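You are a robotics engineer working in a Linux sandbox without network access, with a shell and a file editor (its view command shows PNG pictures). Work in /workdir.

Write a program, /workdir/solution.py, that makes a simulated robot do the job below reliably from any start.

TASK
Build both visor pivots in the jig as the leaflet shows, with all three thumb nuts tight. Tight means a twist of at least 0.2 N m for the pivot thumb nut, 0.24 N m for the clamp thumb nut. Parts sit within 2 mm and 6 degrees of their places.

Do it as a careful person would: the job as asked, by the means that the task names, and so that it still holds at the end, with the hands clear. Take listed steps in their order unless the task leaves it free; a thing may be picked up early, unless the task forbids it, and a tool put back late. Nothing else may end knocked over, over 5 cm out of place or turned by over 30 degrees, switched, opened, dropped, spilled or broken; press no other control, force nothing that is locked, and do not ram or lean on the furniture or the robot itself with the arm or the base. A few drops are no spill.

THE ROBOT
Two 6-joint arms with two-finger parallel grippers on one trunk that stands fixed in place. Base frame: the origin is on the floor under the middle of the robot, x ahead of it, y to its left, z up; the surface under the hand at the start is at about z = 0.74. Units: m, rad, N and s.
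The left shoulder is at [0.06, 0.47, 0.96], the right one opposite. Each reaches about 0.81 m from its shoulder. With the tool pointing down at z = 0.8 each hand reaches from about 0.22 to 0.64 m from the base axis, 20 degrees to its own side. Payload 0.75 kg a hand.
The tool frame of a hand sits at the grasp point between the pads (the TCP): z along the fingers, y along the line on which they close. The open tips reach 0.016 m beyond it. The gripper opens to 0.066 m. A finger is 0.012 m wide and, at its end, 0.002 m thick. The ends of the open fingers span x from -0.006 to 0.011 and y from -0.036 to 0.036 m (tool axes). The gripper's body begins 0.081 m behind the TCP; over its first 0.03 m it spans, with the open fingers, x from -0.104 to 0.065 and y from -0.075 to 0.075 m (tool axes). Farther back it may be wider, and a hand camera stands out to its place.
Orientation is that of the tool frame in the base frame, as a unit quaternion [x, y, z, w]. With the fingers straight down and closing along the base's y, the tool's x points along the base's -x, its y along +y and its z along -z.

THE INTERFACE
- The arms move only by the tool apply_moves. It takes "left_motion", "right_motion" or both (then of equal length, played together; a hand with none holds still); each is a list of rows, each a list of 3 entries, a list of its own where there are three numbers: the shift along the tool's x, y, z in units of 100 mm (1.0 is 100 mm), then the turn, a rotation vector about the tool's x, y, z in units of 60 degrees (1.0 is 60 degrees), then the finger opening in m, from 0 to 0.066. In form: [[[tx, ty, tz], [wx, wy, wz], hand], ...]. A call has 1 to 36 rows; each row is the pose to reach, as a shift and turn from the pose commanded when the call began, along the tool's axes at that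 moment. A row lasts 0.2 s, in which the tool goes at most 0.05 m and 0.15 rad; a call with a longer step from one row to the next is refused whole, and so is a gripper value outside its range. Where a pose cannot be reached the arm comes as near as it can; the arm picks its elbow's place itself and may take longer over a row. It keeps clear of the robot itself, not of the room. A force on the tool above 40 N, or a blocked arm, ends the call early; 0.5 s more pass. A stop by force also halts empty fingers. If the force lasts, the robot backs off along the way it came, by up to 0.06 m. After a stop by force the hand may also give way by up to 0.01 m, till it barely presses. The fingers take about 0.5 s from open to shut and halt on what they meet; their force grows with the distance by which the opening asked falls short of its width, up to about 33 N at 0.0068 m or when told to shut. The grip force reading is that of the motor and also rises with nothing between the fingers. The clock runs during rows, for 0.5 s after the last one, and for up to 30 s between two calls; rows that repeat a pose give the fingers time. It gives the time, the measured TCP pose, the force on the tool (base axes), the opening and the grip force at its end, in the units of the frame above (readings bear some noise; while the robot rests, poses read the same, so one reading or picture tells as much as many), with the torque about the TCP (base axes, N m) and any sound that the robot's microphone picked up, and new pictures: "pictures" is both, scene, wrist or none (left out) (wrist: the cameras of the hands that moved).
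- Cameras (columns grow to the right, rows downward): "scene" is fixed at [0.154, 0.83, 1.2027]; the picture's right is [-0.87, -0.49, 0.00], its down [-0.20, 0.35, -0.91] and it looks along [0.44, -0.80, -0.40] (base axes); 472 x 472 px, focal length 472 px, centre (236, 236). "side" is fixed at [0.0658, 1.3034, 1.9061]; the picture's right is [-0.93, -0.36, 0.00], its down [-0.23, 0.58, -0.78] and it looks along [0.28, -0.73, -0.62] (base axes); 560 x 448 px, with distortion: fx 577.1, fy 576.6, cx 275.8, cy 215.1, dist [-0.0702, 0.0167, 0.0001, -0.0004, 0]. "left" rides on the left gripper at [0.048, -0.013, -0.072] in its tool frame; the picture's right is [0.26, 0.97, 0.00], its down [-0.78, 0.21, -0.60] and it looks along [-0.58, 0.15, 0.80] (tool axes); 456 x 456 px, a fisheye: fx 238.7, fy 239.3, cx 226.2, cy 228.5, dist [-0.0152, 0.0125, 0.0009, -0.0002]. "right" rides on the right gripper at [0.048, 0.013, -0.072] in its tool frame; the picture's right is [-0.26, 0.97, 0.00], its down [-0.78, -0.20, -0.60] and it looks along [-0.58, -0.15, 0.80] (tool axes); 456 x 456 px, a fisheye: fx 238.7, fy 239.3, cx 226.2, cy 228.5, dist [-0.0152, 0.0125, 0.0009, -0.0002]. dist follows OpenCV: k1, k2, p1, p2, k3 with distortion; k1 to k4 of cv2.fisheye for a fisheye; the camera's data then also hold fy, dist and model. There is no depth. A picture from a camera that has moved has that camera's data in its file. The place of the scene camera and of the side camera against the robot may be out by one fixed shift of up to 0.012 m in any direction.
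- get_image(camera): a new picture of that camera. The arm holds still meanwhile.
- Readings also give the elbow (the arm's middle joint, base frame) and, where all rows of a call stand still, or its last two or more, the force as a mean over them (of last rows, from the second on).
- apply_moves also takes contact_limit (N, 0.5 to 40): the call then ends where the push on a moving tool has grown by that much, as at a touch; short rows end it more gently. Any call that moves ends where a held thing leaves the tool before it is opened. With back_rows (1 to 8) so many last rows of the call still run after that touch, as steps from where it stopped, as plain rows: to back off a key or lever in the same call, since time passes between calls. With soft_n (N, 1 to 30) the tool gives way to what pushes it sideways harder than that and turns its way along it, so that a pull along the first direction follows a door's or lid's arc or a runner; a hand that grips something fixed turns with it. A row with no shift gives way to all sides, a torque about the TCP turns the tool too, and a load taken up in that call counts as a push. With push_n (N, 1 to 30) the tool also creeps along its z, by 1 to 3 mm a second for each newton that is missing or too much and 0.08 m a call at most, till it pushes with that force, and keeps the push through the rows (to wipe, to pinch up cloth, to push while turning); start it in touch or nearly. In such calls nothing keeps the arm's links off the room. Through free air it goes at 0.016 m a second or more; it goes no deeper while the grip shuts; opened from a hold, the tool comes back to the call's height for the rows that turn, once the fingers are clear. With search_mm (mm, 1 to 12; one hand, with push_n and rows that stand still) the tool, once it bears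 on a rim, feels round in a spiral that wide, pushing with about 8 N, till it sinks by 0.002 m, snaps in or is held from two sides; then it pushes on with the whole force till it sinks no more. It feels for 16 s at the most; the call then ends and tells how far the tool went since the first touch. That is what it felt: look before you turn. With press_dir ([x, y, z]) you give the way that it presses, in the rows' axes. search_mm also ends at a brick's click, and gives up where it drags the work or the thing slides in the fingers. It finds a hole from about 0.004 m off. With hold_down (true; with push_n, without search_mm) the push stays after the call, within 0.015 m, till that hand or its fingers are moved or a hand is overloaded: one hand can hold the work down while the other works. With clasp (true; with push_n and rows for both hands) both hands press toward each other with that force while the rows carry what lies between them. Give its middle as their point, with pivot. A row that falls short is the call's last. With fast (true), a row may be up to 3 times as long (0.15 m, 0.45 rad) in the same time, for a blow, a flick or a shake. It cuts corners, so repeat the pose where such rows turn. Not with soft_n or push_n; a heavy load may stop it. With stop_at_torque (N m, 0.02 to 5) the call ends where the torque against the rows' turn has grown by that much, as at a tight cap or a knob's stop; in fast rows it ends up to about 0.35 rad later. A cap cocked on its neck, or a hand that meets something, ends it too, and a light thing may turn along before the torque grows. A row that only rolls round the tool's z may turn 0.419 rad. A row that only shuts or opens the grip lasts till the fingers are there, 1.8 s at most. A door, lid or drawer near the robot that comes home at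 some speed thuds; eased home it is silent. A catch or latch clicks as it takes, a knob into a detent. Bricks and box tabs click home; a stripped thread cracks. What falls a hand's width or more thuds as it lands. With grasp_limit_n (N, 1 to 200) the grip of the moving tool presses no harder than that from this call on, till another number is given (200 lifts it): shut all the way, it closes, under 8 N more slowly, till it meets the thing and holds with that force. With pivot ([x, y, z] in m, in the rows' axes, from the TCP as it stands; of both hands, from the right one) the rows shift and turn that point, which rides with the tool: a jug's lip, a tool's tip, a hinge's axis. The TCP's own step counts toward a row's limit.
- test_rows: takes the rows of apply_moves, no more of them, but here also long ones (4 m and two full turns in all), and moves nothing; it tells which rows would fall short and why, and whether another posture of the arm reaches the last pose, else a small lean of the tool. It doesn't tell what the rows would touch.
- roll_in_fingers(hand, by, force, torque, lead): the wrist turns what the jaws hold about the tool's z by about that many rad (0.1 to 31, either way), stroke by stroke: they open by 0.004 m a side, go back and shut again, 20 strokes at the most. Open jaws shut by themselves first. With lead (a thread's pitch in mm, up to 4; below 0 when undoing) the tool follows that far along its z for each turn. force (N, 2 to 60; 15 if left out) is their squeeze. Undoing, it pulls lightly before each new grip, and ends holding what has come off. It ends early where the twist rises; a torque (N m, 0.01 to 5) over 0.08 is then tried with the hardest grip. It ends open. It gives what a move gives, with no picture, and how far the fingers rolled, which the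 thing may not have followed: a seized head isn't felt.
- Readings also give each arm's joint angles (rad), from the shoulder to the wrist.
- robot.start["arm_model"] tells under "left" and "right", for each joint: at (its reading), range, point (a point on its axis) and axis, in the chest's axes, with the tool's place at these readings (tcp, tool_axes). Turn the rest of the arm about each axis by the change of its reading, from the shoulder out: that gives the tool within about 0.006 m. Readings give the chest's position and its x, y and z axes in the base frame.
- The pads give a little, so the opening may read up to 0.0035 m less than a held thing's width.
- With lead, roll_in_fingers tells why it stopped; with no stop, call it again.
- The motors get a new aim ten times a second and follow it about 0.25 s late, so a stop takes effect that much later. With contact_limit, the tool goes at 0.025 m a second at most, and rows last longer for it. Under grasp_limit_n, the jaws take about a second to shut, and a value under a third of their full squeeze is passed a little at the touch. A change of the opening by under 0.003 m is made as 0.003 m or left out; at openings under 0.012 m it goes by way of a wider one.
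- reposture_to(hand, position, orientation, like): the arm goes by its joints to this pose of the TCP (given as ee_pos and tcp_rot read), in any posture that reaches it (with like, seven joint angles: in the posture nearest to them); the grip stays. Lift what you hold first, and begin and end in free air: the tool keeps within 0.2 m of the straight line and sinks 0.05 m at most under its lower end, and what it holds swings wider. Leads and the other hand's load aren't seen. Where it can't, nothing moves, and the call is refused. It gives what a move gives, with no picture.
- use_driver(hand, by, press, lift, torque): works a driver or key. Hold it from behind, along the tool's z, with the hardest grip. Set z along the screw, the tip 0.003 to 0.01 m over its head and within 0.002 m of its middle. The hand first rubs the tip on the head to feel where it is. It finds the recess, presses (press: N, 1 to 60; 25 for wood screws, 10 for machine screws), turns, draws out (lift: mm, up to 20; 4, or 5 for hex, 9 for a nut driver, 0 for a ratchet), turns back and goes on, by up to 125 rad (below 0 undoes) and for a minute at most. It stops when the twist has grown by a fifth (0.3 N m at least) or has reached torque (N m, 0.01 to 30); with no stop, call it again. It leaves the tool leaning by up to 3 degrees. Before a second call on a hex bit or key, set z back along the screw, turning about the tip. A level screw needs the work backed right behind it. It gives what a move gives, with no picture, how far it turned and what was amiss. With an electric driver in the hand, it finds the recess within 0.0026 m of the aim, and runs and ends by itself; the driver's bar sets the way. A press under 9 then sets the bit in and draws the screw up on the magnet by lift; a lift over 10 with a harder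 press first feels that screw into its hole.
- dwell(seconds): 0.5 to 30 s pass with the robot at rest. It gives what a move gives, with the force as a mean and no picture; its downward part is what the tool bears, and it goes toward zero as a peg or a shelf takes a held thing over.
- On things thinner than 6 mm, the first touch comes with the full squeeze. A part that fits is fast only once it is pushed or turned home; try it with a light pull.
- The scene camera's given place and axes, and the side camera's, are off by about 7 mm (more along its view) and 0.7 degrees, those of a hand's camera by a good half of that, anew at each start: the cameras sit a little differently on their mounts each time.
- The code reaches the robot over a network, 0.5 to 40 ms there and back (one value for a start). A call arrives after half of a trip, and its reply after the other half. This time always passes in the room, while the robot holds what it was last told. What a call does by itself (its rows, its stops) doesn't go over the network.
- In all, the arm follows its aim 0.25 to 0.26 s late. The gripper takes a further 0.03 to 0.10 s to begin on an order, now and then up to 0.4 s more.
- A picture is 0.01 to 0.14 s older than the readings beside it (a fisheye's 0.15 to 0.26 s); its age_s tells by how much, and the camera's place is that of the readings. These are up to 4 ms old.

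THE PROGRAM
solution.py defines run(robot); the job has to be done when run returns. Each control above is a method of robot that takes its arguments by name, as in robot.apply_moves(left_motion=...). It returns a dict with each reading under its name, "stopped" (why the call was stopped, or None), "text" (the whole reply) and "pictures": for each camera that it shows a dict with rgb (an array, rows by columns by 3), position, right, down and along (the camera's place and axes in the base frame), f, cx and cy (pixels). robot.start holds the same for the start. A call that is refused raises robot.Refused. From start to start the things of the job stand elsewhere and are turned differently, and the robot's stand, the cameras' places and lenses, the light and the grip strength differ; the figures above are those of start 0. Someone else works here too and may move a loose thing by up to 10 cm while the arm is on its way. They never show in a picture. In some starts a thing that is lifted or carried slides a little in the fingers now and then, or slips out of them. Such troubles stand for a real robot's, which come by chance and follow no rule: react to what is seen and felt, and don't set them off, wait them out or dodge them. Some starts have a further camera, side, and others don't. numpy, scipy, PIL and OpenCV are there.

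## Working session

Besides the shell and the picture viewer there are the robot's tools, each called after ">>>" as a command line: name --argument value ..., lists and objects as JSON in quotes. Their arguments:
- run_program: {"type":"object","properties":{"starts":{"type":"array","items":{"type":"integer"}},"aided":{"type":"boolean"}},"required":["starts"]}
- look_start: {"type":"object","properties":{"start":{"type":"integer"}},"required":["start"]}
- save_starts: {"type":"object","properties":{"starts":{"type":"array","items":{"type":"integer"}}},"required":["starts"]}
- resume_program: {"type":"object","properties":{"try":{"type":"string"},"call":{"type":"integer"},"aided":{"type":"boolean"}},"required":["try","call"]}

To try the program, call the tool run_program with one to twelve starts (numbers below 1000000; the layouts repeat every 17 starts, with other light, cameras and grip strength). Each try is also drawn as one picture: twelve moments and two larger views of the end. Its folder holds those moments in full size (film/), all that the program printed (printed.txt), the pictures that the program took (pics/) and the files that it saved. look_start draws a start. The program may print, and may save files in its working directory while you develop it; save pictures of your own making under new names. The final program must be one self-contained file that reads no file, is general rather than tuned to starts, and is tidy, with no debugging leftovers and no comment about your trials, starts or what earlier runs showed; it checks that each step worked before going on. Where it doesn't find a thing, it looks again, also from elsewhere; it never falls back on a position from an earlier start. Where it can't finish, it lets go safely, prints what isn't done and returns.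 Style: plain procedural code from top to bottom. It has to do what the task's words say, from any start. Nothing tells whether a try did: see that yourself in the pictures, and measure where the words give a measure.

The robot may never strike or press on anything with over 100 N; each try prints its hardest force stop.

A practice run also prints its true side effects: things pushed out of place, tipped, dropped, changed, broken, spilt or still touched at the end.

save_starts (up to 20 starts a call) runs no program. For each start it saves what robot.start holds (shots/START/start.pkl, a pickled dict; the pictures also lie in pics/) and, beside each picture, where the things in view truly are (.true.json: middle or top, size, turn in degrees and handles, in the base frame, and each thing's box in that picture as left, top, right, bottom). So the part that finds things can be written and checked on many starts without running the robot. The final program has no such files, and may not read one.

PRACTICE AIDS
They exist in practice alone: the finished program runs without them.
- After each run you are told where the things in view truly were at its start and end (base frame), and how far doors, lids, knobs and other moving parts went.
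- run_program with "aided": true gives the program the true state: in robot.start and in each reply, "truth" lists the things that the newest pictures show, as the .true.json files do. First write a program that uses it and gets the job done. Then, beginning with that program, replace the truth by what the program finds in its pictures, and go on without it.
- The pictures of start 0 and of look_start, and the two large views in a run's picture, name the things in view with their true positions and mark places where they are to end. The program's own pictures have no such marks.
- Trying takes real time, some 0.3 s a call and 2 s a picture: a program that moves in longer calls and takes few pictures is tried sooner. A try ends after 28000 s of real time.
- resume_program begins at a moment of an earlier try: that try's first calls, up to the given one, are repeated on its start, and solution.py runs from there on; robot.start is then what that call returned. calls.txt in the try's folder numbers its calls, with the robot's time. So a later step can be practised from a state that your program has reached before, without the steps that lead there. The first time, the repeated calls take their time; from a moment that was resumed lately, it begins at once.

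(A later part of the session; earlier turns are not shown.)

View /workdir/w/a.png

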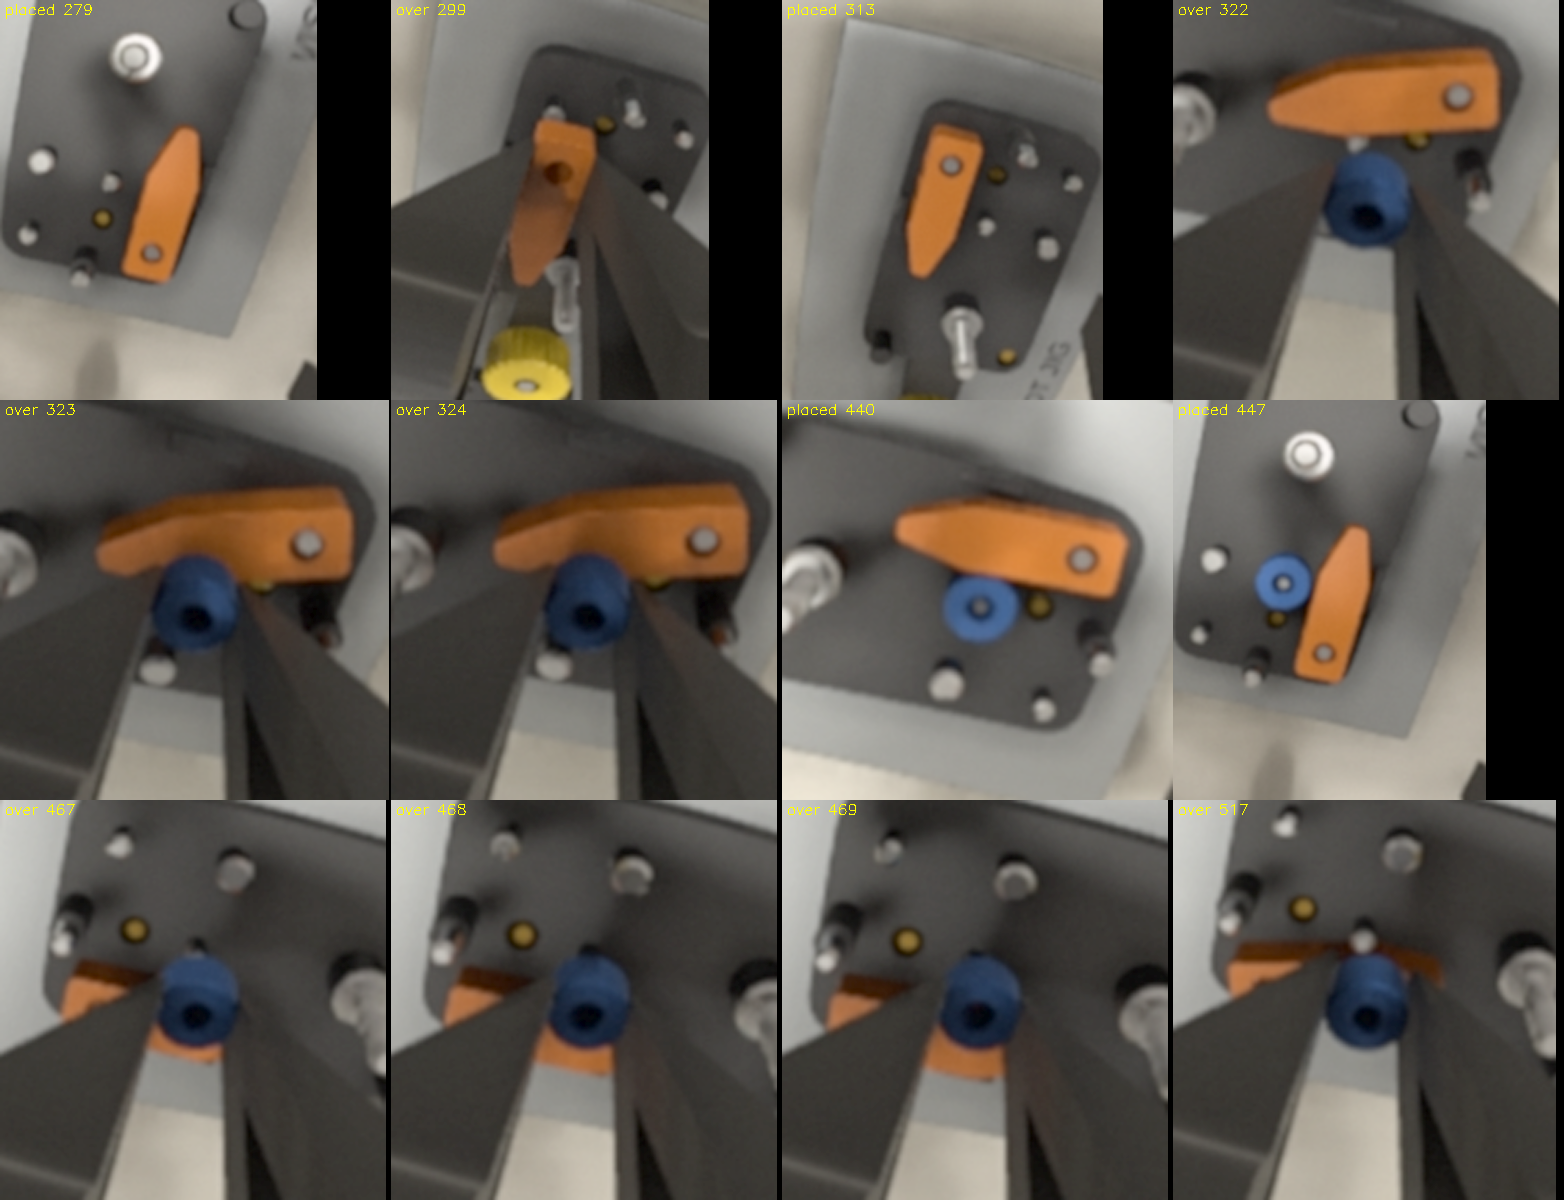

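```bash
cd /workdir && python w/dbg.py 017_start40 236 335 'found|next|again|arrive|risen|placed|twist|stroke|TRUE clamp|left|right|mount' | cut -c1-150; echo ------; python w/dbg.py 017_start34 40 260 'found|next|again|arrive|risen|placed|twist|stroke|TRUE clamp|left|right|mount' | cut -c1-150
```

```text
238 508s examine pawl [287.6 249.3 740 89.8 0] [738.1 1.2] True 0.85
239 take left pawl [-1.1 -1 0 0 -0.1 10.7] 0.79
243 hover [0.1 3.8 23.2 4.2 3.6 -2.3] {i .76} {i .79} {w[-0.9 -2.2 -1.2 | -0 4 2] .68}
244 p7.6 aim[0 0] miss[-1.6 -2.1 0.4] tilt[-2 0] Fz10.1 {i .82} {w[0.1 0.1 1.2 | -1 -2 -0] .65}
245 p7.6 aim[0 0] miss[-1.5 1.7 0.9] tilt[1 -6] Fz8.7 {i .77} {w .67}
246 p7.6 aim[0 0] miss[-1 0.3 1.1] tilt[-3 0] Fz11.2 {i .81} {w .66}
247 p7.6 aim[0.2 0] miss[-0.9 -2 1.4] tilt[-1 5] Fz8.6 {i .82} {w .65}
248 p7.6 aim[0.2 0] miss[-0.5 -0.6 1.3] tilt[-2 -7] Fz10.8 {i .81} {w .65}
249 p7.6 aim[0.4 0.2] miss[1 0.5 -1.8] tilt[2 -2] Fz3.5 {i .79} {w .65}
250 p7.6 aim[0.2 0] miss[1 0.6 -0.8] tilt[2 -2] Fz4.5 {i .78} {w .67}
251 p7.6 aim[0.2 0] miss[1 0.6 -2.5] tilt[4 0] Fz3.5 {i .78} {w .64}
252 home [1 0.6 1.5 6.6 -0.7 -0.7] F [-4.5 3.6 9.3]
256 TRUE pawl 0 [0.4 0 0.5 0 0 -1] 0 {w .75}
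256 TRUE pawl 0 [0.4 0 0.5 0 0 -1] 0
256 548s ===== ('pawl', 1)
259 558s examine pawl [441.9 -272.9 748 -94 0] [747 1.5] True 0.81
260 take right pawl [0.3 0.4 0 0.1 -0.1 -7.9] 0.8
265 hover [3.9 -3.2 19.4 -9.9 -41.5 7.6] {i[-1.2 0.3 0.1 | 0 3 3] .69} {i[-0.8 0 0.3 | -3 -32 -0] .85} {w .76}
266 p7.6 aim[0 0] miss[6.1 -3.7 0.1] tilt[-13 -6] Fz6.3 {i .87} {w .75}
267 p7.6 aim[0 0] miss[3.1 -3.1 2.5] tilt[-11 -6] Fz1.4 {i .84} {w[-0.8 0.8 -2.3 | 1 1 2] .75}
268 p7.6 aim[0 0] miss[3.2 -2.2 0.8] tilt[-5 -3] Fz3.1 {i .85} {w[0.9 -0.8 2.5 | -2 0 -3] .73}
269 p7.6 aim[0 0] miss[1.8 -2.6 2.5] tilt[-8 -3] Fz1.7 {i .84} {w .75}
270 p7.6 aim[0 0] miss[0.6 -1 2.7] tilt[-1 -4] Fz3.1 {i .84} {w .75}
271 p7.6 aim[0 0.2] miss[1 -0.3 3.7] tilt[-1 2] Fz1.3 {i .85} {w .75}
272 p7.6 aim[-0.2 0.2] miss[0 -0.5 2.7] tilt[-1 5] Fz1.6 {i .85} {w[0.6 -0.3 1.3 | 0 -1 -2] .74}
273 p7.6 aim[-0.2 0.6] miss[-0.7 0.1 4.9] tilt[-1 6] Fz2.4 {i .81} {w .74}
274 p7.6 aim[0.2 0.6] miss[0 0.8 6.6] tilt[5 4] Fz2.6 {i .81} {w .71}
275 p7.6 aim[0.8 0.6] miss[-0.7 -0.2 4.8] tilt[2 10] Fz2.6 {i .8} {w .73}
276 p7.6 aim[0.8 0.6] miss[0.8 1.7 4.8] tilt[6 3] Fz1.3 {i .8} {w[-0.8 0.8 -1.6 | 0 1 0] .73}
277 p7.6 aim[0.8 0.4] miss[0.2 -0.3 2.3] tilt[1 4] Fz2.1 {i .82} {w[0.9 -0.8 2 | -0 -1 -1] .74}
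278 p7.6 aim[1 0.6] miss[-0.3 1.1 5.6] tilt[8 10] Fz2.8 {i .74} {w .73}
279 p7.6 aim[1 0.6] miss[0.4 2 7.9] tilt[8 7] Fz3 {i .75} {w .73}
279 612s MISHAP the pawl does not go onto its pin
306 jig at [400 32.5 740 85.5 0]
306 665s ===== ('pawl', 1) {w[-1.2 2.4 1.1 | 0 4 -2] .75}
308 682s examine pawl [469.1 -92.4 740 -105.1 0] [739.2 1.6] True 0.87
309 take right pawl [0.8 -0.6 0 0.1 -0.1 -1.8] 0.8
316 hover [8.9 -6.5 15.8 -6.7 -9.1 9] {i .8} {i .85} {w .8}
317 p7.6 aim[0 0] miss[-1 2.8 8.1] tilt[12 3] Fz3.2 {i .82} {w .74}
318 p7.6 aim[0 0] miss[-3 1.8 7.5] tilt[7 9] Fz0.9 {i .85} {w[-0.9 0.8 -2 | 1 0 2] .73}
319 p7.6 aim[0 0] miss[-0.9 1.4 7.2] tilt[10 8] Fz2.9 {i .86} {w[1 -0.7 2 | -1 -0 -2] .74}
320 p7.6 aim[0 0] miss[-3.5 0.7 7] tilt[10 13] Fz2.3 {i .85} {w .68}
321 p7.6 aim[0 0] miss[-1.7 0.5 8.6] tilt[9 10] Fz2 {i .85} {w[-0.6 0.5 -1.2 | -0 -0 -0] .73}
322 p7.6 aim[0 0] miss[-0.1 1 6.1] tilt[6 0] Fz1.3 {i .84} {w .72}
323 p7.6 aim[0 -0.2] miss[-1.2 1.5 5.3] tilt[5 5] Fz1.3 {i .83} {w .74}
324 p7.6 aim[0 -0.2] miss[-3 1.4 7.8] tilt[8 14] Fz2.3 {i .85} {w .74}
325 p7.6 aim[0 -0.2] miss[-3.8 1.9 8.2] tilt[11 9] Fz3 {i .85} {w .73}
326 p7.6 aim[0 -0.2] miss[-3.1 2.9 6.3] tilt[10 12] Fz1.3 {i .84} {w .72}
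327 p7.6 aim[0 -0.2] miss[-0.6 0.3 3.2] tilt[3 5] Fz0.5 {i .85} {w[0.6 -1 1.5 | -1 -0 -2] .74}
328 p7.6 aim[0.4 -0.2] miss[0 1.4 4.2] tilt[4 6] Fz2 {i .85} {w .72}
329 p7.6 aim[0.4 -0.2] miss[-0.8 0.1 4.8] tilt[11 8] Fz1.8 {i .86} {w .76}
330 p7.6 aim[0.4 -0.4] miss[-1.8 0.8 6.5] tilt[6 9] Fz2.6 {i .87} {w .75}
330 735s MISHAP the pawl does not go onto its pin
------
44 130s pulled [-55.2 59 0.8] 11.2
49 jig at [460 52.5 740 156 0]
52 149s pull right [453.8 50.9 771.5] [-84.6 -111.6 0] 0.36 {w[4 3.5 -0.9 | -3 -3 -17] .72} {w .81}
56 158s pulled [-84.5 -113.8 1.1] 11.2
63 jig at [375 -62.5 740 -166.2 0]
66 184s pull left [369.1 -63.4 771.5] [8.5 -28.8 0] 0.36 {w[4.3 0.6 -1.2 | -0 5 -22] .76} {w[1.4 -1.1 0.8 | -1 2 2] .71}
70 > apply_moves ['stopped in row 7 (left hand): the force on the tool passed its limit at 40 N (the readings are
71 191s pulled [7.8 -19.9 0.2] 11.2
76 jig at [385 -80 740 -161.4 0]
77 204s pull left [379.2 -84.5 771.3] [5.6 -19.2 0] 0.4 {w[5.7 2.7 -2.1 | -3 3 1] .74} {w[1.1 -0.4 1.4 | 1 3 -4] .74}
81 > apply_moves ['stopped in row 5 (left hand): the force on the tool passed its limit at 40 N (the readings are
82 210s pulled [-0.3 -7.7 0.4] 12.0
87 jig at [385 -90 740 -164.6 0]
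90 230s pull right [378.1 -91.5 768.2] [-8.9 -17.9 0] 0.0 {w[7.2 0.2 0.2 | -1 2 10] .79} {w[-0.4 -0.6 -2 | 2 3 6] .76}
95 236s pulled [-7.5 -18.7 0.1] 7.2
101 jig at [377.5 -107.5 740 -160.6 0]
103 256s examine plate [398.1 -226.7 743.6 -91.4 7.5] [736.3 7.5] False 0.11 {w[6.5 1.2 -0.6 | 0 3 -22] .77}
105 263s examine plate [400.9 -246.1 744.4 91 5.9] [743.5 5.9] False 0.12
105 263s MISHAP the plate is not where it seemed to be
128 jig at [375 -110 740 -161.8 0]
128 308s ===== ('plate', 0) {w[3.9 -0.6 -0.9 | -0 1 -0] .77}
130 323s examine plate [500.3 -303.2 748 -88.4 0] [749.1 0.2] True 0.74
131 take right plate [0 0.1 0.1 0.1 -0.3 -3.1] 0.72
136 hover [1.7 2.3 17.5 -0.7 -7.7 7.7] {i[0.1 -0.4 1.3 | 3 3 3] .86} {i .83} {w[-2 -2.2 0.7 | 4 1 -10] .72}
137 p6.0 aim[0 0] miss[-0.9 -2.2 0.1] tilt[1 -5] Fz7 {i .84} {w .73}
138 p6.0 aim[0 0] miss[-1.8 -3 -0.9] tilt[-7 8] Fz9.4 {i .83} {w[0.6 1.3 0.4 | -0 -4 14] .67}
139 p6.0 aim[0 0] miss[-0.5 2.3 -0.8] tilt[-2 8] Fz8.7 {i .83} {w[-0.7 -1.5 0.1 | 2 -1 -17] .71}
140 p6.0 aim[0 0] miss[0.4 -0.5 -0.2] tilt[0 8] Fz8 {i .85} {w .73}
141 p6.0 aim[-0.2 0.4] miss[0.3 0.2 0.1] tilt[3 0] Fz7.7 {i .85} {w .69}
142 p6.0 aim[-0.6 0] miss[-1.5 0.4 -0.3] tilt[-1 5] Fz7.5 {i .84} {w .74}
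143 p6.0 aim[-0.6 -0.2] miss[-1 -1.2 -0.5] tilt[3 6] Fz9.1 {i .84} {w[0.4 1.2 -0.1 | -0 -2 14] .66}
144 p6.0 aim[-0.4 0.2] miss[0.1 2.6 -0.2] tilt[1 8] Fz13.9 {i .84} {w[-1 -1.2 0 | -0 2 -13] .74}
145 p6.0 aim[-0.4 0.2] miss[0 -0.5 -0] tilt[1 4] Fz7 {i .84} {w .71}
146 p6.0 aim[-0.2 0.8] miss[-0.5 1.4 -0.4] tilt[-2 8] Fz11.4 {i .84} {w .74}
147 p6.0 aim[-0.6 0.2] miss[-2.5 -2.7 -0.7] tilt[-1 8] Fz9.3 {i .84} {w[0.2 1.1 0.3 | 0 -2 15] .67}
148 p6.0 aim[-0.6 0.2] miss[-0.3 2.3 -0.3] tilt[-0 8] Fz9.1 {i .83} {w .71}
149 p6.0 aim[-0.6 0.2] miss[1.4 0.7 -2.5] tilt[4 -7] Fz3.4 {i .82} {w .75}
150 home [1.5 0.7 0 4.9 -7.7 -1.2] F [1.5 0.9 4.8]
154 TRUE plate 0 [0 0 0 0 0 -1] 1 {w .72}
154 380s ===== ('plate', 1)
157 388s examine plate [430.5 227.4 748 151.8 0] [747.9 0.2] True 0.73
157 388s lay aside left plate grip [9.5 0 18.8 180 0] to [344.5 27.5 759.8 90 0]
158 take left plate [0 0.1 0.1 -0.2 0.3 1.7] 0.83
167 415s examine plate [343.2 40.6 740 -90 0] [740.5 0.4] True 0.74 {i .81}
169 take right plate [1 0 0 0.1 -0.2 0.1] 0.81
176 hover [-2.9 0.4 20.7 -1.1 -2.8 12.5] {i .82} {i .88} {w[1.1 -0.1 -0.9 | -2 -7 -14] .71}
177 p6.0 aim[0 0] miss[-0.9 -0.2 1.7] tilt[3 -30] Fz8.9 {i[0.2 0 -0.2 | 1 -27 1] .87} {w .69}
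178 p6.0 aim[0.2 0] miss[-2.2 -0.6 2.2] tilt[3 -22] Fz8.3 {i .87} {w[-1.9 -0.1 0 | -0 -1 -0] .71}
179 p6.0 aim[0.2 0] miss[3.7 -1.2 2.3] tilt[-1 -19] Fz9.8 {i .86} {w[2.3 -0.2 -0.1 | 0 -0 0] .74}
180 p6.0 aim[0.2 0] miss[1.1 1.1 2.5] tilt[3 -16] Fz10 {i .87} {w .69}
181 p6.0 aim[0.2 0] miss[0.8 -1.4 2.3] tilt[2 -17] Fz10.1 {i .88} {w[-1.2 0.1 0.1 | 2 1 0] .69}
182 p6.0 aim[0.2 0] miss[0.7 0.4 2.2] tilt[-1 -18] Fz12.9 {i .88} {w .7}
183 p6.0 aim[0 -0.2] miss[1.3 -0.9 2.5] tilt[2 -16] Fz9.6 {i .87} {w[1.2 0.1 0 | -2 0 1] .72}
184 p6.0 aim[0 -0.2] miss[2.2 0 1.1] tilt[5 -13] Fz8.5 {i .88} {w[0.6 0.4 1.2 | 4 3 9] .74}
185 p6.0 aim[0 -0.2] miss[0.1 0 2.4] tilt[-2 -19] Fz7.3 {i .88} {w[-0.4 -0.4 -1.3 | -2 -2 -6] .74}
186 p6.0 aim[-0.4 0.8] miss[0.1 2 2.5] tilt[-0 -20] Fz9.3 {i .89} {w .72}
187 p6.0 aim[-0.4 0.8] miss[-2.2 -0.1 -1.6] tilt[2 3] Fz3.5 {i .9} {w .73}
188 p6.0 aim[-0.4 0.8] miss[-0.1 0 2.2] tilt[5 -12] Fz8.5 {i .88} {w .72}
189 p6.0 aim[-0.6 0.8] miss[1.3 1.3 1.7] tilt[-1 -19] Fz7 {i .89} {w .67}
190 p6.0 aim[-0.6 0.8] miss[-0.2 2.3 2.5] tilt[1 -16] Fz9.7 {i .88} {w[-1.2 -0.5 -0.6 | -1 2 -3] .67}
190 473s MISHAP the plate does not go onto its pin
219 jig at [375 -110 740 -162.7 0]
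219 537s ===== ('plate', 1) {w[4.6 -1.1 -0.9 | -0 3 17] .72}
222 556s examine plate [382.4 10.9 740 -165.2 0] [741.3 0.3] True 0.78
226 take right plate [0.5 0.6 0.1 -0.2 -0.7 1.1] 0.85
234 hover [0.2 -1.9 20.8 -3.4 -4 11.4] {i .84} {i .86} {w[1.2 -1 -0.9 | -2 -3 -19] .66}
235 p6.0 aim[0 0] miss[-3.7 0 1.9] tilt[8 -14] Fz10 {i .86} {w[-3.3 1 1 | 6 1 6] .66}
236 p6.0 aim[0 0] miss[1.3 0.3 2.3] tilt[-4 -18] Fz8.3 {i .88} {w .69}
237 p6.0 aim[-0.2 0] miss[0.3 0.6 2] tilt[0 -21] Fz8.5 {i .88} {w .7}
238 p6.0 aim[-0.2 -0.4] miss[1.2 0.4 2.3] tilt[3 -14] Fz9.7 {i .89} {w .68}
239 p6.0 aim[-0.2 -0.4] miss[0.9 1.9 0.7] tilt[0 -15] Fz9.2 {i .88} {w[0.5 2.3 1.5 | 0 -1 24] .6}
240 p6.0 aim[-0.2 -0.4] miss[-1 -1.2 1.9] tilt[6 -14] Fz7.5 {i .87} {w[-0.7 -1.5 -1.3 | 2 0 -16] .69}
241 p6.0 aim[-0.2 -0.2] miss[-0.9 0.9 2.3] tilt[2 -17] Fz8.4 {i .9} {w[-1.5 -0.8 -0.4 | 1 0 -9] .68}
242 p6.0 aim[0 -0.4] miss[2.5 -0.7 2.1] tilt[-1 -18] Fz8.7 {i .9} {w .68}
243 p6.0 aim[0 -0.4] miss[2.2 -0.7 2.3] tilt[0 -16] Fz8.9 {i .89} {w .7}
244 p6.0 aim[0 -0.4] miss[0 -1 2.5] tilt[4 -16] Fz10.4 {i .88} {w[-1.2 0 0 | -1 -1 -1] .72}
245 p6.0 aim[-0.4 0] miss[2.2 0.7 2.5] tilt[-1 -17] Fz9.4 {i .89} {w[1.9 0.2 -0.2 | -0 0 0] .71}
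246 p6.0 aim[-0.4 0] miss[0.7 0.5 1.4] tilt[3 -26] Fz8 {i .88} {w .65}
247 p6.0 aim[-0.4 -0.2] miss[-1.2 0.1 -3.5] tilt[-0 -60] Fz5.1 {i[0.4 0 -0.4 | -1 -68 0] .88} {w .77}
248 home [-0.9 0.1 0.3 -1.6 -58.5 2] F [0.6 -0.2 8.4]
252 TRUE plate 1 [0 0 2 0 0 -1] 1 {w[0.6 1.3 -0.5 | -4 -2 10] .68}
252 631s ===== ('clamp', 0)
254 637s examine clamp [462.3 -391.7 748 -120.1 0] [746 4.2] True 0.69
255 take right clamp [-0.4 0.3 0 -0.1 0.1 0] 0.77
259 hover [0.9 3.6 30.2 8.7 1.7 -2358.9] {i[0.9 -1.4 0.2 | 3 -4 0] .65} {i .65} {w[0.4 -1.3 -0.5 | 0 2 4] .69}
260 p16.5 aim[0 0] miss[0.6 0.2 -1.8] tilt[4 -1] Fz4.6 {i .66} {w .65}
```

```bash
cd /workdir && python w/dbg.py 017_start39 40 260 'found|next|again|arrive|risen|twist|left|right|mount' | cut -c1-150; echo; python w/dbg.py 017_start37 40 150 'found|next|again|arrive|risen|twist|left|right|mount|placed|stroke|TRUE cl' | cut -c1-150
```

```text
40 124s pull right [533.7 -34.9 771.1] [-70.1 -38.6 0] 0.32 {w .78}
44 131s pulled [-68.8 -37.5 1.9] 11.2
50 jig at [465 -75 740 77.8 0]
52 156s pull left [463.6 -73.5 772.3] [-38.6 31.7 0] 0.48 {w[3.8 0 0.1 | 1 -2 17] .79} {w[-2.6 1.7 -0.2 | -1 2 -4] .81}
56 163s pulled [-38.6 32.3 1.4] 13.299999999999999
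61 jig at [427.5 -42.5 740 90.6 0]
62 176s pull left [425.1 -41.7 771.3] [-22.7 19.6 0] 0.24 {w[1.3 2.3 -1.4 | 1 -1 2] .65} {w[-0.5 0.1 1.5 | -1 2 3] .81}
66 182s pulled [-22.1 18.8 1.5] 10.1
71 jig at [405 -22.5 740 96.9 0]
73 200s examine plate [333.2 203.9 748 -144.1 0] [748.8 0.3] True 0.76 {w[0.7 2.9 -2 | -1 1 -20] .75}
74 take left plate [0.4 0.5 0.1 -0.4 0.1 0.5] 0.79
81 hover [1.1 1.7 15.9 4.1 -3.3 -1.4] {i[-0.2 -0.2 1.3 | -2 3 -8] .77} {i .82} {w[-0.8 -1.1 2.1 | -0 -1 -4] .76}
82 p6.0 aim[0 0] miss[-0.9 -1.1 1.4] tilt[-5 2] Fz9.3 {i .81} {w .76}
83 p6.0 aim[0 0] miss[-0.9 -0.5 1.4] tilt[-3 2] Fz7.5 {i .81} {w .78}
84 p6.0 aim[0.2 0.2] miss[1.4 0.6 -4.3] tilt[2 -6] Fz3 {i .81} {w .77}
85 home [1.2 0.4 1.2 0.5 -5 1.3] F [-1.3 1.1 8.3]
89 placed plate [0.9 0.2 1.1 1.9 -2.2 -0.2] 0.77 {w .72}
89 TRUE plate 0 [0.3 -0.5 0 0 0 0] 0
89 233s ===== ('plate', 1)
92 241s examine plate [365.6 -300.4 748 -87.8 0] [747.1 0.1] True 0.75
93 take right plate [-0.3 0.5 -0.1 0.2 -0.1 -1.7] 0.72
97 hover [0.9 0.2 16.7 1.6 -13.6 -2.9] {i .83} {i .83} {w[2.2 0.4 0.6 | 3 -15 6] .85}
98 p6.0 aim[0 0] miss[-1 1.3 1.5] tilt[5 -2] Fz9.8 {i .82} {w .83}
99 p6.0 aim[0 0] miss[-0.5 1.1 1.4] tilt[1 -2] Fz7.3 {i .82} {w .84}
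100 p6.0 aim[0 -0.2] miss[-1.3 -0.5 1.4] tilt[2 -0] Fz10.1 {i .83} {w .83}
101 p6.0 aim[0.2 -0.2] miss[1.2 -0.8 -1.2] tilt[-1 -2] Fz3.5 {i .83} {w .83}
102 p6.0 aim[0 0] miss[-0.6 -0.2 1.4] tilt[4 1] Fz5.6 {i .82} {w .83}
103 p6.0 aim[0.4 0.2] miss[1.3 -0.6 -2.9] tilt[-6 -20] Fz2.7 {i .84} {w .82}
104 home [1 -0.1 2 -2 -18.8 0.9] F [1.5 0 5.3]
108 placed plate [1 -0.2 0.7 4.5 2.7 -0.6] 0.83 {w .78}
108 TRUE plate 1 [0.4 0.5 0 0 0 0] 0
108 277s ===== ('clamp', 0)
110 283s examine clamp [309 -296.7 745.5 -60.9 20.8] [742.1 20.8] False 0.77
110 283s lay aside right clamp grip [-0.6 -2.2 21.7 -105 7.5] to [354.9 -299 770.7 30 7.5]
112 take right clamp [-1.3 1.8 -0.5 0 -0.1 -0] 0.66
123 311s examine clamp [354.4 -302.2 748 0 0] [744.7 3.2] True 0.76 {i[1.3 -0.3 0.2 | 1 -9 0] .62}
124 take right clamp [-0.9 0.5 0 0 0 -0] 0.72
130 hover [1.9 3.3 27.6 4.4 2.5 -775.5] {i[1.6 0.9 0.1 | -3 5 -0] .66} {i .66} {w[-1.9 0.3 0.3 | -0 6 -6] .79}
131 p16.5 aim[0 0] miss[-0.6 0.2 -2.6] tilt[6 4] Fz2.2 {i .68} {w .78}
132 home [-0.1 0.3 6.9 5 1.2 -784.3] F [3.7 5.2 10.7]
134 placed clamp [0 0 7 -3.3 -3 0] 0.53 {w[1.5 -0.5 1 | -1 -5 17] .66}
134 stroke 7.0 [1.5 2.4 0] 0.0
134 TRUE clamp 0 [0 0 7.5 0 0 127] 0
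140 placed clamp [-0.1 -0.1 6.5 5.9 -6 -0] 0.54 {w .64}
140 stroke 6.5 [0.7 0.9 1.6] 0.0
140 TRUE clamp 0 [0 0 6.5 0 0 179] 0
145 placed clamp [-0.2 0 9 4 -7.8 -0] 0.35 {w[1.3 -0.2 -1.6 | 3 -1 18] .43}
145 357s MISHAP the clamp is not on its stud
171 jig at [405 -25 740 94.4 0]
171 412s ===== ('clamp', 0) {w[4.7 1.6 1.1 | -2 -3 26] .7}
173 424s examine clamp [403.1 -21.7 773 0 0] [773 1.1] True 0.75
174 take right clamp [-0.6 -0.9 0 0 0 -0] 0.68
178 > apply_moves ['stopped in row 4 (right hand): the held thing left the tool; the commanded pose is now the mea {i .62}
178 435s MISHAP the clamp slipped out of the fingers
201 jig at [400 -32.5 740 95.9 0]
201 479s ===== ('clamp', 0) {w[5.6 2.1 1.1 | -1 -3 1] .69}
203 489s examine clamp [398.6 -28.4 772.4 0 0] [772.4 2.8] True 0.74
204 take right clamp [-1.4 -0.6 0 -0.1 0 0] 0.65
211 > apply_moves ['stopped in row 4 (right hand): the held thing left the tool; the commanded pose is now the mea {i[0.6 1.1 0.1 | -3 -1 0] .6}
211 503s MISHAP the clamp slipped out of the fingers

43 126s pulled [-36.2 36.3 0.5] 14.1
48 jig at [512.5 35 740 -5.6 0]
49 140s pull left [510.7 32.2 769.8] [-114.6 111.7 0] 0.24 {w[-0.7 -4.9 0.8 | 0 -3 17] .74} {w[-0.6 1.9 -2.2 | -2 -2 -8] .7}
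54 149s pulled [-108.8 110.1 4.3] 10.1
59 jig at [407.5 142.5 740 -14.1 0]
62 169s examine plate [346.1 -179.4 748 141.9 0] [748.2 0.4] True 0.8 {w[-2.3 -1.2 0.1 | -1 -5 -23] .75}
62 169s lay aside right plate grip [17.5 0 18.8 0 0] to [297 -41.8 759.8 90 0]
64 take right plate [-0.2 -1.2 0.1 0.1 -1.2 -3.9] 0.63
74 196s examine plate [296.7 -60.2 740 90.4 0] [740 0.3] True 0.72 {i[0.3 -0.4 1.3 | -4 9 6] .76}
76 take left plate [3.4 0 -0.1 0.3 -0.1 1.1] 0.74
80 hover [1.5 -1 20.6 -0.3 -7.5 -13.4] {i[-0.3 -0.2 1.1 | -7 4 5] .73} {i .74} {w[-1.3 -0.8 -0.7 | -1 6 10] .83}
81 p6.0 aim[0 0] miss[2.3 -1.4 2.1] tilt[-8 -3] Fz10.1 {i .74} {w[-0.3 -0.1 1.2 | 0 1 2] .82}
82 p6.0 aim[0 0] miss[0.6 0.4 -1.6] tilt[-1 -3] Fz2.9 {i .72} {w .83}
83 p6.0 aim[-0.4 -0.2] miss[-0.3 -0.8 2.2] tilt[-3 -1] Fz7.1 {i .73} {w .82}
84 p6.0 aim[-0.4 0.4] miss[0.6 0.4 -0.7] tilt[-2 -3] Fz3.9 {i .72} {w .83}
85 p6.0 aim[-0.6 0.4] miss[0.2 0.4 1.3] tilt[-2 -6] Fz5.9 {i .73} {w .81}
86 p6.0 aim[-0.8 0.2] miss[-0.1 0.1 1.6] tilt[-3 -4] Fz7.3 {i .73} {w .83}
87 p6.0 aim[-1 0.4] miss[-1 0.2 2.1] tilt[-1 -0] Fz10.2 {i .75} {w .79}
88 p6.0 aim[0.8 -0.8] miss[2 -2 2.2] tilt[-2 -2] Fz8.7 {i .73} {w .79}
89 p6.0 aim[0.8 -0.8] miss[1.3 -1.4 2.1] tilt[-3 -2] Fz9.9 {i .73} {w .83}
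90 p6.0 aim[0.6 -0.8] miss[0.6 0.3 -3.4] tilt[1 2] Fz2.2 {i .72} {w .82}
91 home [0.7 0.3 2.3 -0.7 1.8 -0.9] F [-3 4 7.3]
95 TRUE plate 0 [-0.2 1 0 0 0 0] 0 {w .75}
95 247s ===== ('plate', 1)
98 257s examine plate [348.1 326.5 748 97.5 0] [748.7 0.4] True 0.76
99 take left plate [-0.3 -0.4 0 0 0.2 -1.6] 0.8
104 hover [0.7 1.2 18.8 -5.3 10.8 2.5] {i[-1.1 -0.1 1.8 | -5 4 -2] .78} {i .79} {w[0.7 1.2 0.3 | 1 7 -2] .83}
105 p6.0 aim[0 0] miss[-0.9 1.5 0.9] tilt[0 8] Fz12 {i .81} {w[0.4 0.1 1.3 | -0 -2 -0] .84}
106 p6.0 aim[0 0] miss[-0.6 0.8 1.4] tilt[1 4] Fz11 {i .8} {w .8}
107 p6.0 aim[0.2 -0.2] miss[-0.9 0.3 1.5] tilt[2 4] Fz11.6 {i .8} {w .81}
108 p6.0 aim[0.2 -0.2] miss[-1 1 1.5] tilt[2 6] Fz13.1 {i .8} {w .81}
109 p6.0 aim[0.2 -0.2] miss[1.1 0 -2.7] tilt[-2 -3] Fz3.7 {i .81} {w .8}
110 home [1.2 0.3 1.3 -2.2 -3.5 1.8] F [-1.7 1.9 7.2]
114 TRUE plate 1 [0.4 -0.9 0 0 0 -0] 0 {w .75}
114 291s ===== ('clamp', 0)
117 302s examine clamp [487.5 -131.1 745.6 151.5 21.2] [746.3 21.2] False 0.75
117 302s lay aside right clamp grip [1.1 -1.9 21.7 -60 7.5] to [386.9 1.1 762.7 -30 7.5]
118 take right clamp [0.5 0 0.1 0 0 0] 0.61
129 332s examine clamp [385.2 0 740 0 0] [739.4 3] True 0.76 {i .66}
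131 take left clamp [-1 2.5 0 0 0 -0] 0.74
135 hover [2.7 2.4 27.4 -7.9 -13.6 -786.9] {i[1.5 -1.3 -0.1 | 1 15 -0] .64} {i .7} {w[-1.5 0.1 0.2 | 0 2 1] .67}
136 p16.5 aim[0 0] miss[-1.1 0.9 -1.2] tilt[2 -3] Fz11.2 {i .7} {w[0.8 -0.6 1.4 | -1 1 -1] .7}
137 p16.5 aim[0 0] miss[-1.2 0.3 -1.1] tilt[-1 -5] Fz7.5 {i .68} {w .69}
138 p16.5 aim[0.2 0] miss[-0.3 -0.3 -2.1] tilt[2 -2] Fz4.1 {i .68} {w .7}
139 p16.5 aim[0.4 0.2] miss[-0.2 0.9 -1.2] tilt[2 -2] Fz5.9 {i .66} {w .7}
140 p16.5 aim[0.6 -0.2] miss[-0.6 0.4 -1.3] tilt[12 35] Fz6.5 {i[-0.4 0.1 -0.4 | -1 35 0] .64} {w .7}
141 p16.5 aim[0.6 -0.2] miss[-0.7 -0.3 -1.6] tilt[5 19] Fz4.8 {i .65} {w .71}
142 p16.5 aim[0.8 0] miss[-0.2 0.6 -1.5] tilt[-0 0] Fz5.2 {i .68} {w .7}
143 p16.5 aim[0.8 -0.2] miss[0.3 0.1 -2.9] tilt[2 13] Fz3.2 {i .68} {w .71}
144 home [0.3 -0.7 6.7 2.7 13.4 -783.3] F [-0.9 -0.4 10.6]
```

```bash
cd /workdir && head -c 900 runs/017_start40/calls.txt; echo; ls runs/017_start40 runs/017_start40/pics | head -20; cat > w/t_land.py <<'E'
import re,sys,glob,numpy as np
np.set_printoptions(suppress=True,precision=1,linewidth=200)
for f in sorted(glob.glob('/workdir/runs/017_*/dbg.txt')):
    hand=None;L={'left':np.array([2,6,6,-1,1,2.]),'right':np.array([2,6,6,-1,1,2.])};R={'left':[],'right':[]};lastc=0
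    for l in open(f):
        m=re.search(r'take (\w+) (\w+)',l)
        if m: hand,kind=m[1],m[2];first=True
        if 'peck' in l:
            p=[np.array(x.split(),float) for x in re.findall(r'\[(.*?)\]',l)[1:]];c=int(l[1:].split()[0])
            if (p[4]!=L[hand]).any() and not first: R[hand].append(np.r_[c,L[hand]+4*(p[4]-L[hand]),p[3][2],(p[1][:2]-p[0])])
            L[hand]=p[4];first=False
    for h in R:
        A=np.array(R[h][2:])
        if len(A)<5: continue
        for name,s in (('free',A[:,7]<5),('touch',A[:,7]>=5)):
            if s.sum()>2: print(f.split('/')[3],h,name,s.sum(),'mean',A[s][:,[1,3,4,5,6]].mean(0),'sd',A[s][:,[1,3,4,5,6]].std(0),'xy sd',A[s][:,8:].std(0))
        if '40' in f and h=='right' or '34' in f and h=='right': print(A[:26,[0,1,3,4,5,6,7,8,9]].T)
E
python w/t_land.py
```

```text
1 0.8 s reposture_to
2 2.8 s apply_moves
3 3.5 s reposture_to
4 6.7 s apply_moves
5 8.5 s apply_moves
6 10.2 s apply_moves
7 11.8 s apply_moves
8 13.6 s apply_moves
9 15.4 s apply_moves
10 16.9 s apply_moves
11 18.7 s apply_moves
12 20.5 s apply_moves
13 22.9 s apply_moves
14 24.0 s apply_moves
15 25.8 s apply_moves
16 27.6 s apply_moves
17 29.1 s apply_moves
18 30.9 s apply_moves
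19 32.7 s apply_moves
20 34.3 s apply_moves
21 36.0 s apply_moves
22 37.8 s apply_moves
23 47.9 s apply_moves
24 51.1 s apply_moves
25 55.1 s apply_moves
26 59.7 s apply_moves
27 60.6 s apply_moves
28 64.2 s apply_moves
29 68.4 s apply_moves
30 73.1 s apply_moves
31 77.6 s apply_moves
32 79.4 s apply_moves
33 82.1 s apply_moves
34 85.3 s apply_moves
35 90.0 s apply_moves
36 94.5 s apply_moves
37 96.4 s apply_moves
38 101.1 s apply_moves
39 102.2 s apply_moves
40 106.8 s apply_moves
41 111.5 s apply_moves
42 113
runs/017_start40:
calls.txt
dbg.txt
film
film.png
log.pkl
pics
printed.txt
solution.py

runs/017_start40/pics:
000_left.json
000_left.png
000_right.json
000_right.png
000_scene.json
000_scene.png
000_side.json
000_side.png
004_left.json
017_start34 right free 3 mean [ 1.8 10.1  0.3 -3.8 -1.1] sd [0.9 7.5 1.6 5.1 4.3] xy sd [1.6 0.6]
017_start34 right touch 33 mean [ 0.3  5.1  0.4 -0.6  0.4] sd [1.3 5.8 1.6 3.3 2.2] xy sd [1.2 1.1]
[[140.  141.  142.  143.  144.  145.  146.  147.  148.  149.  178.  179.  180.  181.  182.  183.  184.  185.  186.  187.  188.  189.  190.  236.  237.  238. ]
 [  1.3   2.    1.3   0.4   0.5   1.9   1.7   0.6   0.8   3.1   0.3  -0.8   1.9  -2.2   0.6  -1.3  -0.1  -0.5   1.4   1.4  -1.1  -1.5   0.9   0.7   1.3  -0.4]
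 [ -0.6   0.9  -1.5  -0.1   1.4   3.7   0.1  -8.2  -0.5   3.7  11.7   7.4   6.6   4.2   8.3  14.3   1.6   2.4   9.   20.7  19.5   4.7  -4.4   8.1  17.2   4.3]
 [  4.6  -1.2   2.5   0.5  -0.5  -1.3   2.2   1.5  -1.1   2.4   2.5  -0.7  -0.8  -0.8  -0.7   1.1  -1.    0.3  -0.8  -0.2   1.8  -1.3   1.1  -1.6  -2.1   3. ]
 [  2.4   3.8   3.    3.4  -0.2  -0.    0.8   4.3  -1.3   0.7  -3.4  -2.   -4.8  -0.2  -2.2  -4.8   1.6   2.2  -3.7 -10.9  -8.5   2.3   4.9  -2.5  -8.    0.7]
 [  2.8   3.2  -2.   -0.2  -1.3   0.2  -1.   -2.5   2.9   0.2   2.3   4.4   3.7  -1.    1.8  -0.5   3.    0.7   0.5  -6.9  -3.3  -1.5   3.3   2.    3.8   1.1]
 [  8.    7.7   7.5   9.1  13.9   7.   11.4   9.3   9.1   3.4   8.3   9.8  10.   10.1  12.9   9.6   8.5   7.3   9.3   3.5   8.5   7.    9.7   8.3   8.5   9.7]
 [  0.4   0.5  -0.9  -0.4   0.5   0.4  -0.3  -1.9   0.3   2.   -2.4   3.5   0.9   0.6   0.5   1.3   2.2   0.1   0.5  -1.8   0.3   1.9   0.4   1.3   0.5   1.4]
 [ -0.5  -0.2   0.4  -1.    2.4  -0.7   0.6  -2.9   2.1   0.5  -0.6  -1.2   1.1  -1.4   0.4  -0.7   0.2   0.2   1.2  -0.9  -0.8   0.5   1.5   0.3   0.6   0.8]]
017_start35 left free 24 mean [  4.5  27.3  -2.6 -17.6   9. ] sd [ 1.4 15.3  1.8  9.2  2.9] xy sd [0.9 0.7]
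017_start35 left touch 11 mean [  5.2  29.7  -3.  -18.8   9.5] sd [ 1.6 11.   1.1  6.3  2.4] xy sd [1.4 1. ]
017_start35 right free 3 mean [ 2.3  0.5  0.6 -1.3  2.7] sd [0.9 5.1 1.2 4.4 2.2] xy sd [0.3 0.4]
017_start35 right touch 5 mean [4.  1.5 2.3 3.2 1.7] sd [0.7 5.  0.4 2.7 1.6] xy sd [0.7 1.4]
017_start36 left free 4 mean [ 1.6  3.2  1.8 -3.3 -1.2] sd [2.1 3.1 0.8 2.1 2.7] xy sd [1.  0.4]
017_start36 left touch 71 mean [0.3 1.4 0.3 0.6 0. ] sd [0.8 2.3 1.7 2.3 2.2] xy sd [0.6 0.8]
017_start37 left free 6 mean [ 2.1  4.3  0.3 -5.7  4. ] sd [1.7 2.4 1.1 3.3 3.3] xy sd [0.8 0.4]
017_start37 left touch 12 mean [ 1.7  4.2  0.2 -3.4  3.3] sd [1.1 3.4 1.3 2.8 1.6] xy sd [0.9 0.6]
017_start40 left free 3 mean [ 1.2  6.4  0.9 -4.8 -3.7] sd [0.8 1.9 1.3 1.5 2.2] xy sd [0.1 0.1]
017_start40 left touch 3 mean [ 1.7  1.7  1.2 -2.   1.9] sd [1.4 4.3 1.3 3.2 4.5] xy sd [0.2 0.9]
017_start40 right free 38 mean [-0.6 36.5  8.8 -5.  -8.7] sd [1.2 5.  1.7 3.1 3. ] xy sd [1.4 1.2]
[[268.  269.  270.  271.  272.  273.  274.  275.  276.  277.  278.  279.  318.  319.  320.  321.  322.  323.  324.  325.  326.  327.  328.  329.  330.  369. ]
 [ -1.   -1.1  -1.2  -2.1  -1.2  -1.2  -1.2   0.8  -0.3   0.2   0.4  -1.8  -0.8  -2.    1.7   0.8  -1.3  -0.4   0.    0.9  -0.8  -1.   -2.8   0.6   0.2   1.6]
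 [ 30.5  32.1  30.4  38.3  35.3  36.3  37.9  39.5  40.3  34.5  43.3  44.4  36.9  42.4  35.1  51.4  44.9  33.6  38.1  31.5  29.8  29.4  38.2  39.6  31.9  43.9]
 [  5.7  11.3   9.4   9.8  10.9  11.3   9.6  10.1   4.7  10.3   8.4  11.1  10.    9.6   9.8   9.2   6.8   6.2   9.6   8.    8.3   7.9  11.    5.7   9.7   7.4]
 [ -1.7   0.3  -3.7  -7.3  -6.5  -5.2  -4.2  -6.9  -4.7  -1.8 -11.4  -7.2  -7.   -8.6  -7.4 -14.2  -5.5   0.6  -4.4  -4.4  -4.9   2.4  -6.1  -8.   -1.4  -8.9]
 [-11.5  -7.4 -10.6 -14.1 -13.8 -13.  -10.1 -11.9 -11.   -7.4 -10.1 -14.1  -8.2  -7.4  -2.1  -6.   -6.1  -8.7  -8.8  -5.6  -8.3  -7.4  -5.8  -4.2  -9.9  -5.7]
 [  3.1   1.7   3.1   1.3   1.6   2.4   2.6   2.6   1.3   2.1   2.8   3.    0.9   2.9   2.3   2.    1.3   1.3   2.3   3.    1.3   0.5   2.    1.8   2.6   1.1]
 [  3.2   1.8   0.6   1.    0.2  -0.5  -0.2  -1.5   0.   -0.6  -1.3  -0.6  -3.   -0.9  -3.5  -1.7  -0.1  -1.2  -3.   -3.8  -3.1  -0.6  -0.4  -1.2  -2.2  -0.8]
 [ -2.2  -2.6  -1.   -0.5  -0.7  -0.5   0.2  -0.8   1.1  -0.7   0.5   1.4   1.8   1.4   0.7   0.5   1.    1.7   1.6   2.1   3.1   0.5   1.6   0.3   1.2  -0.7]]
```

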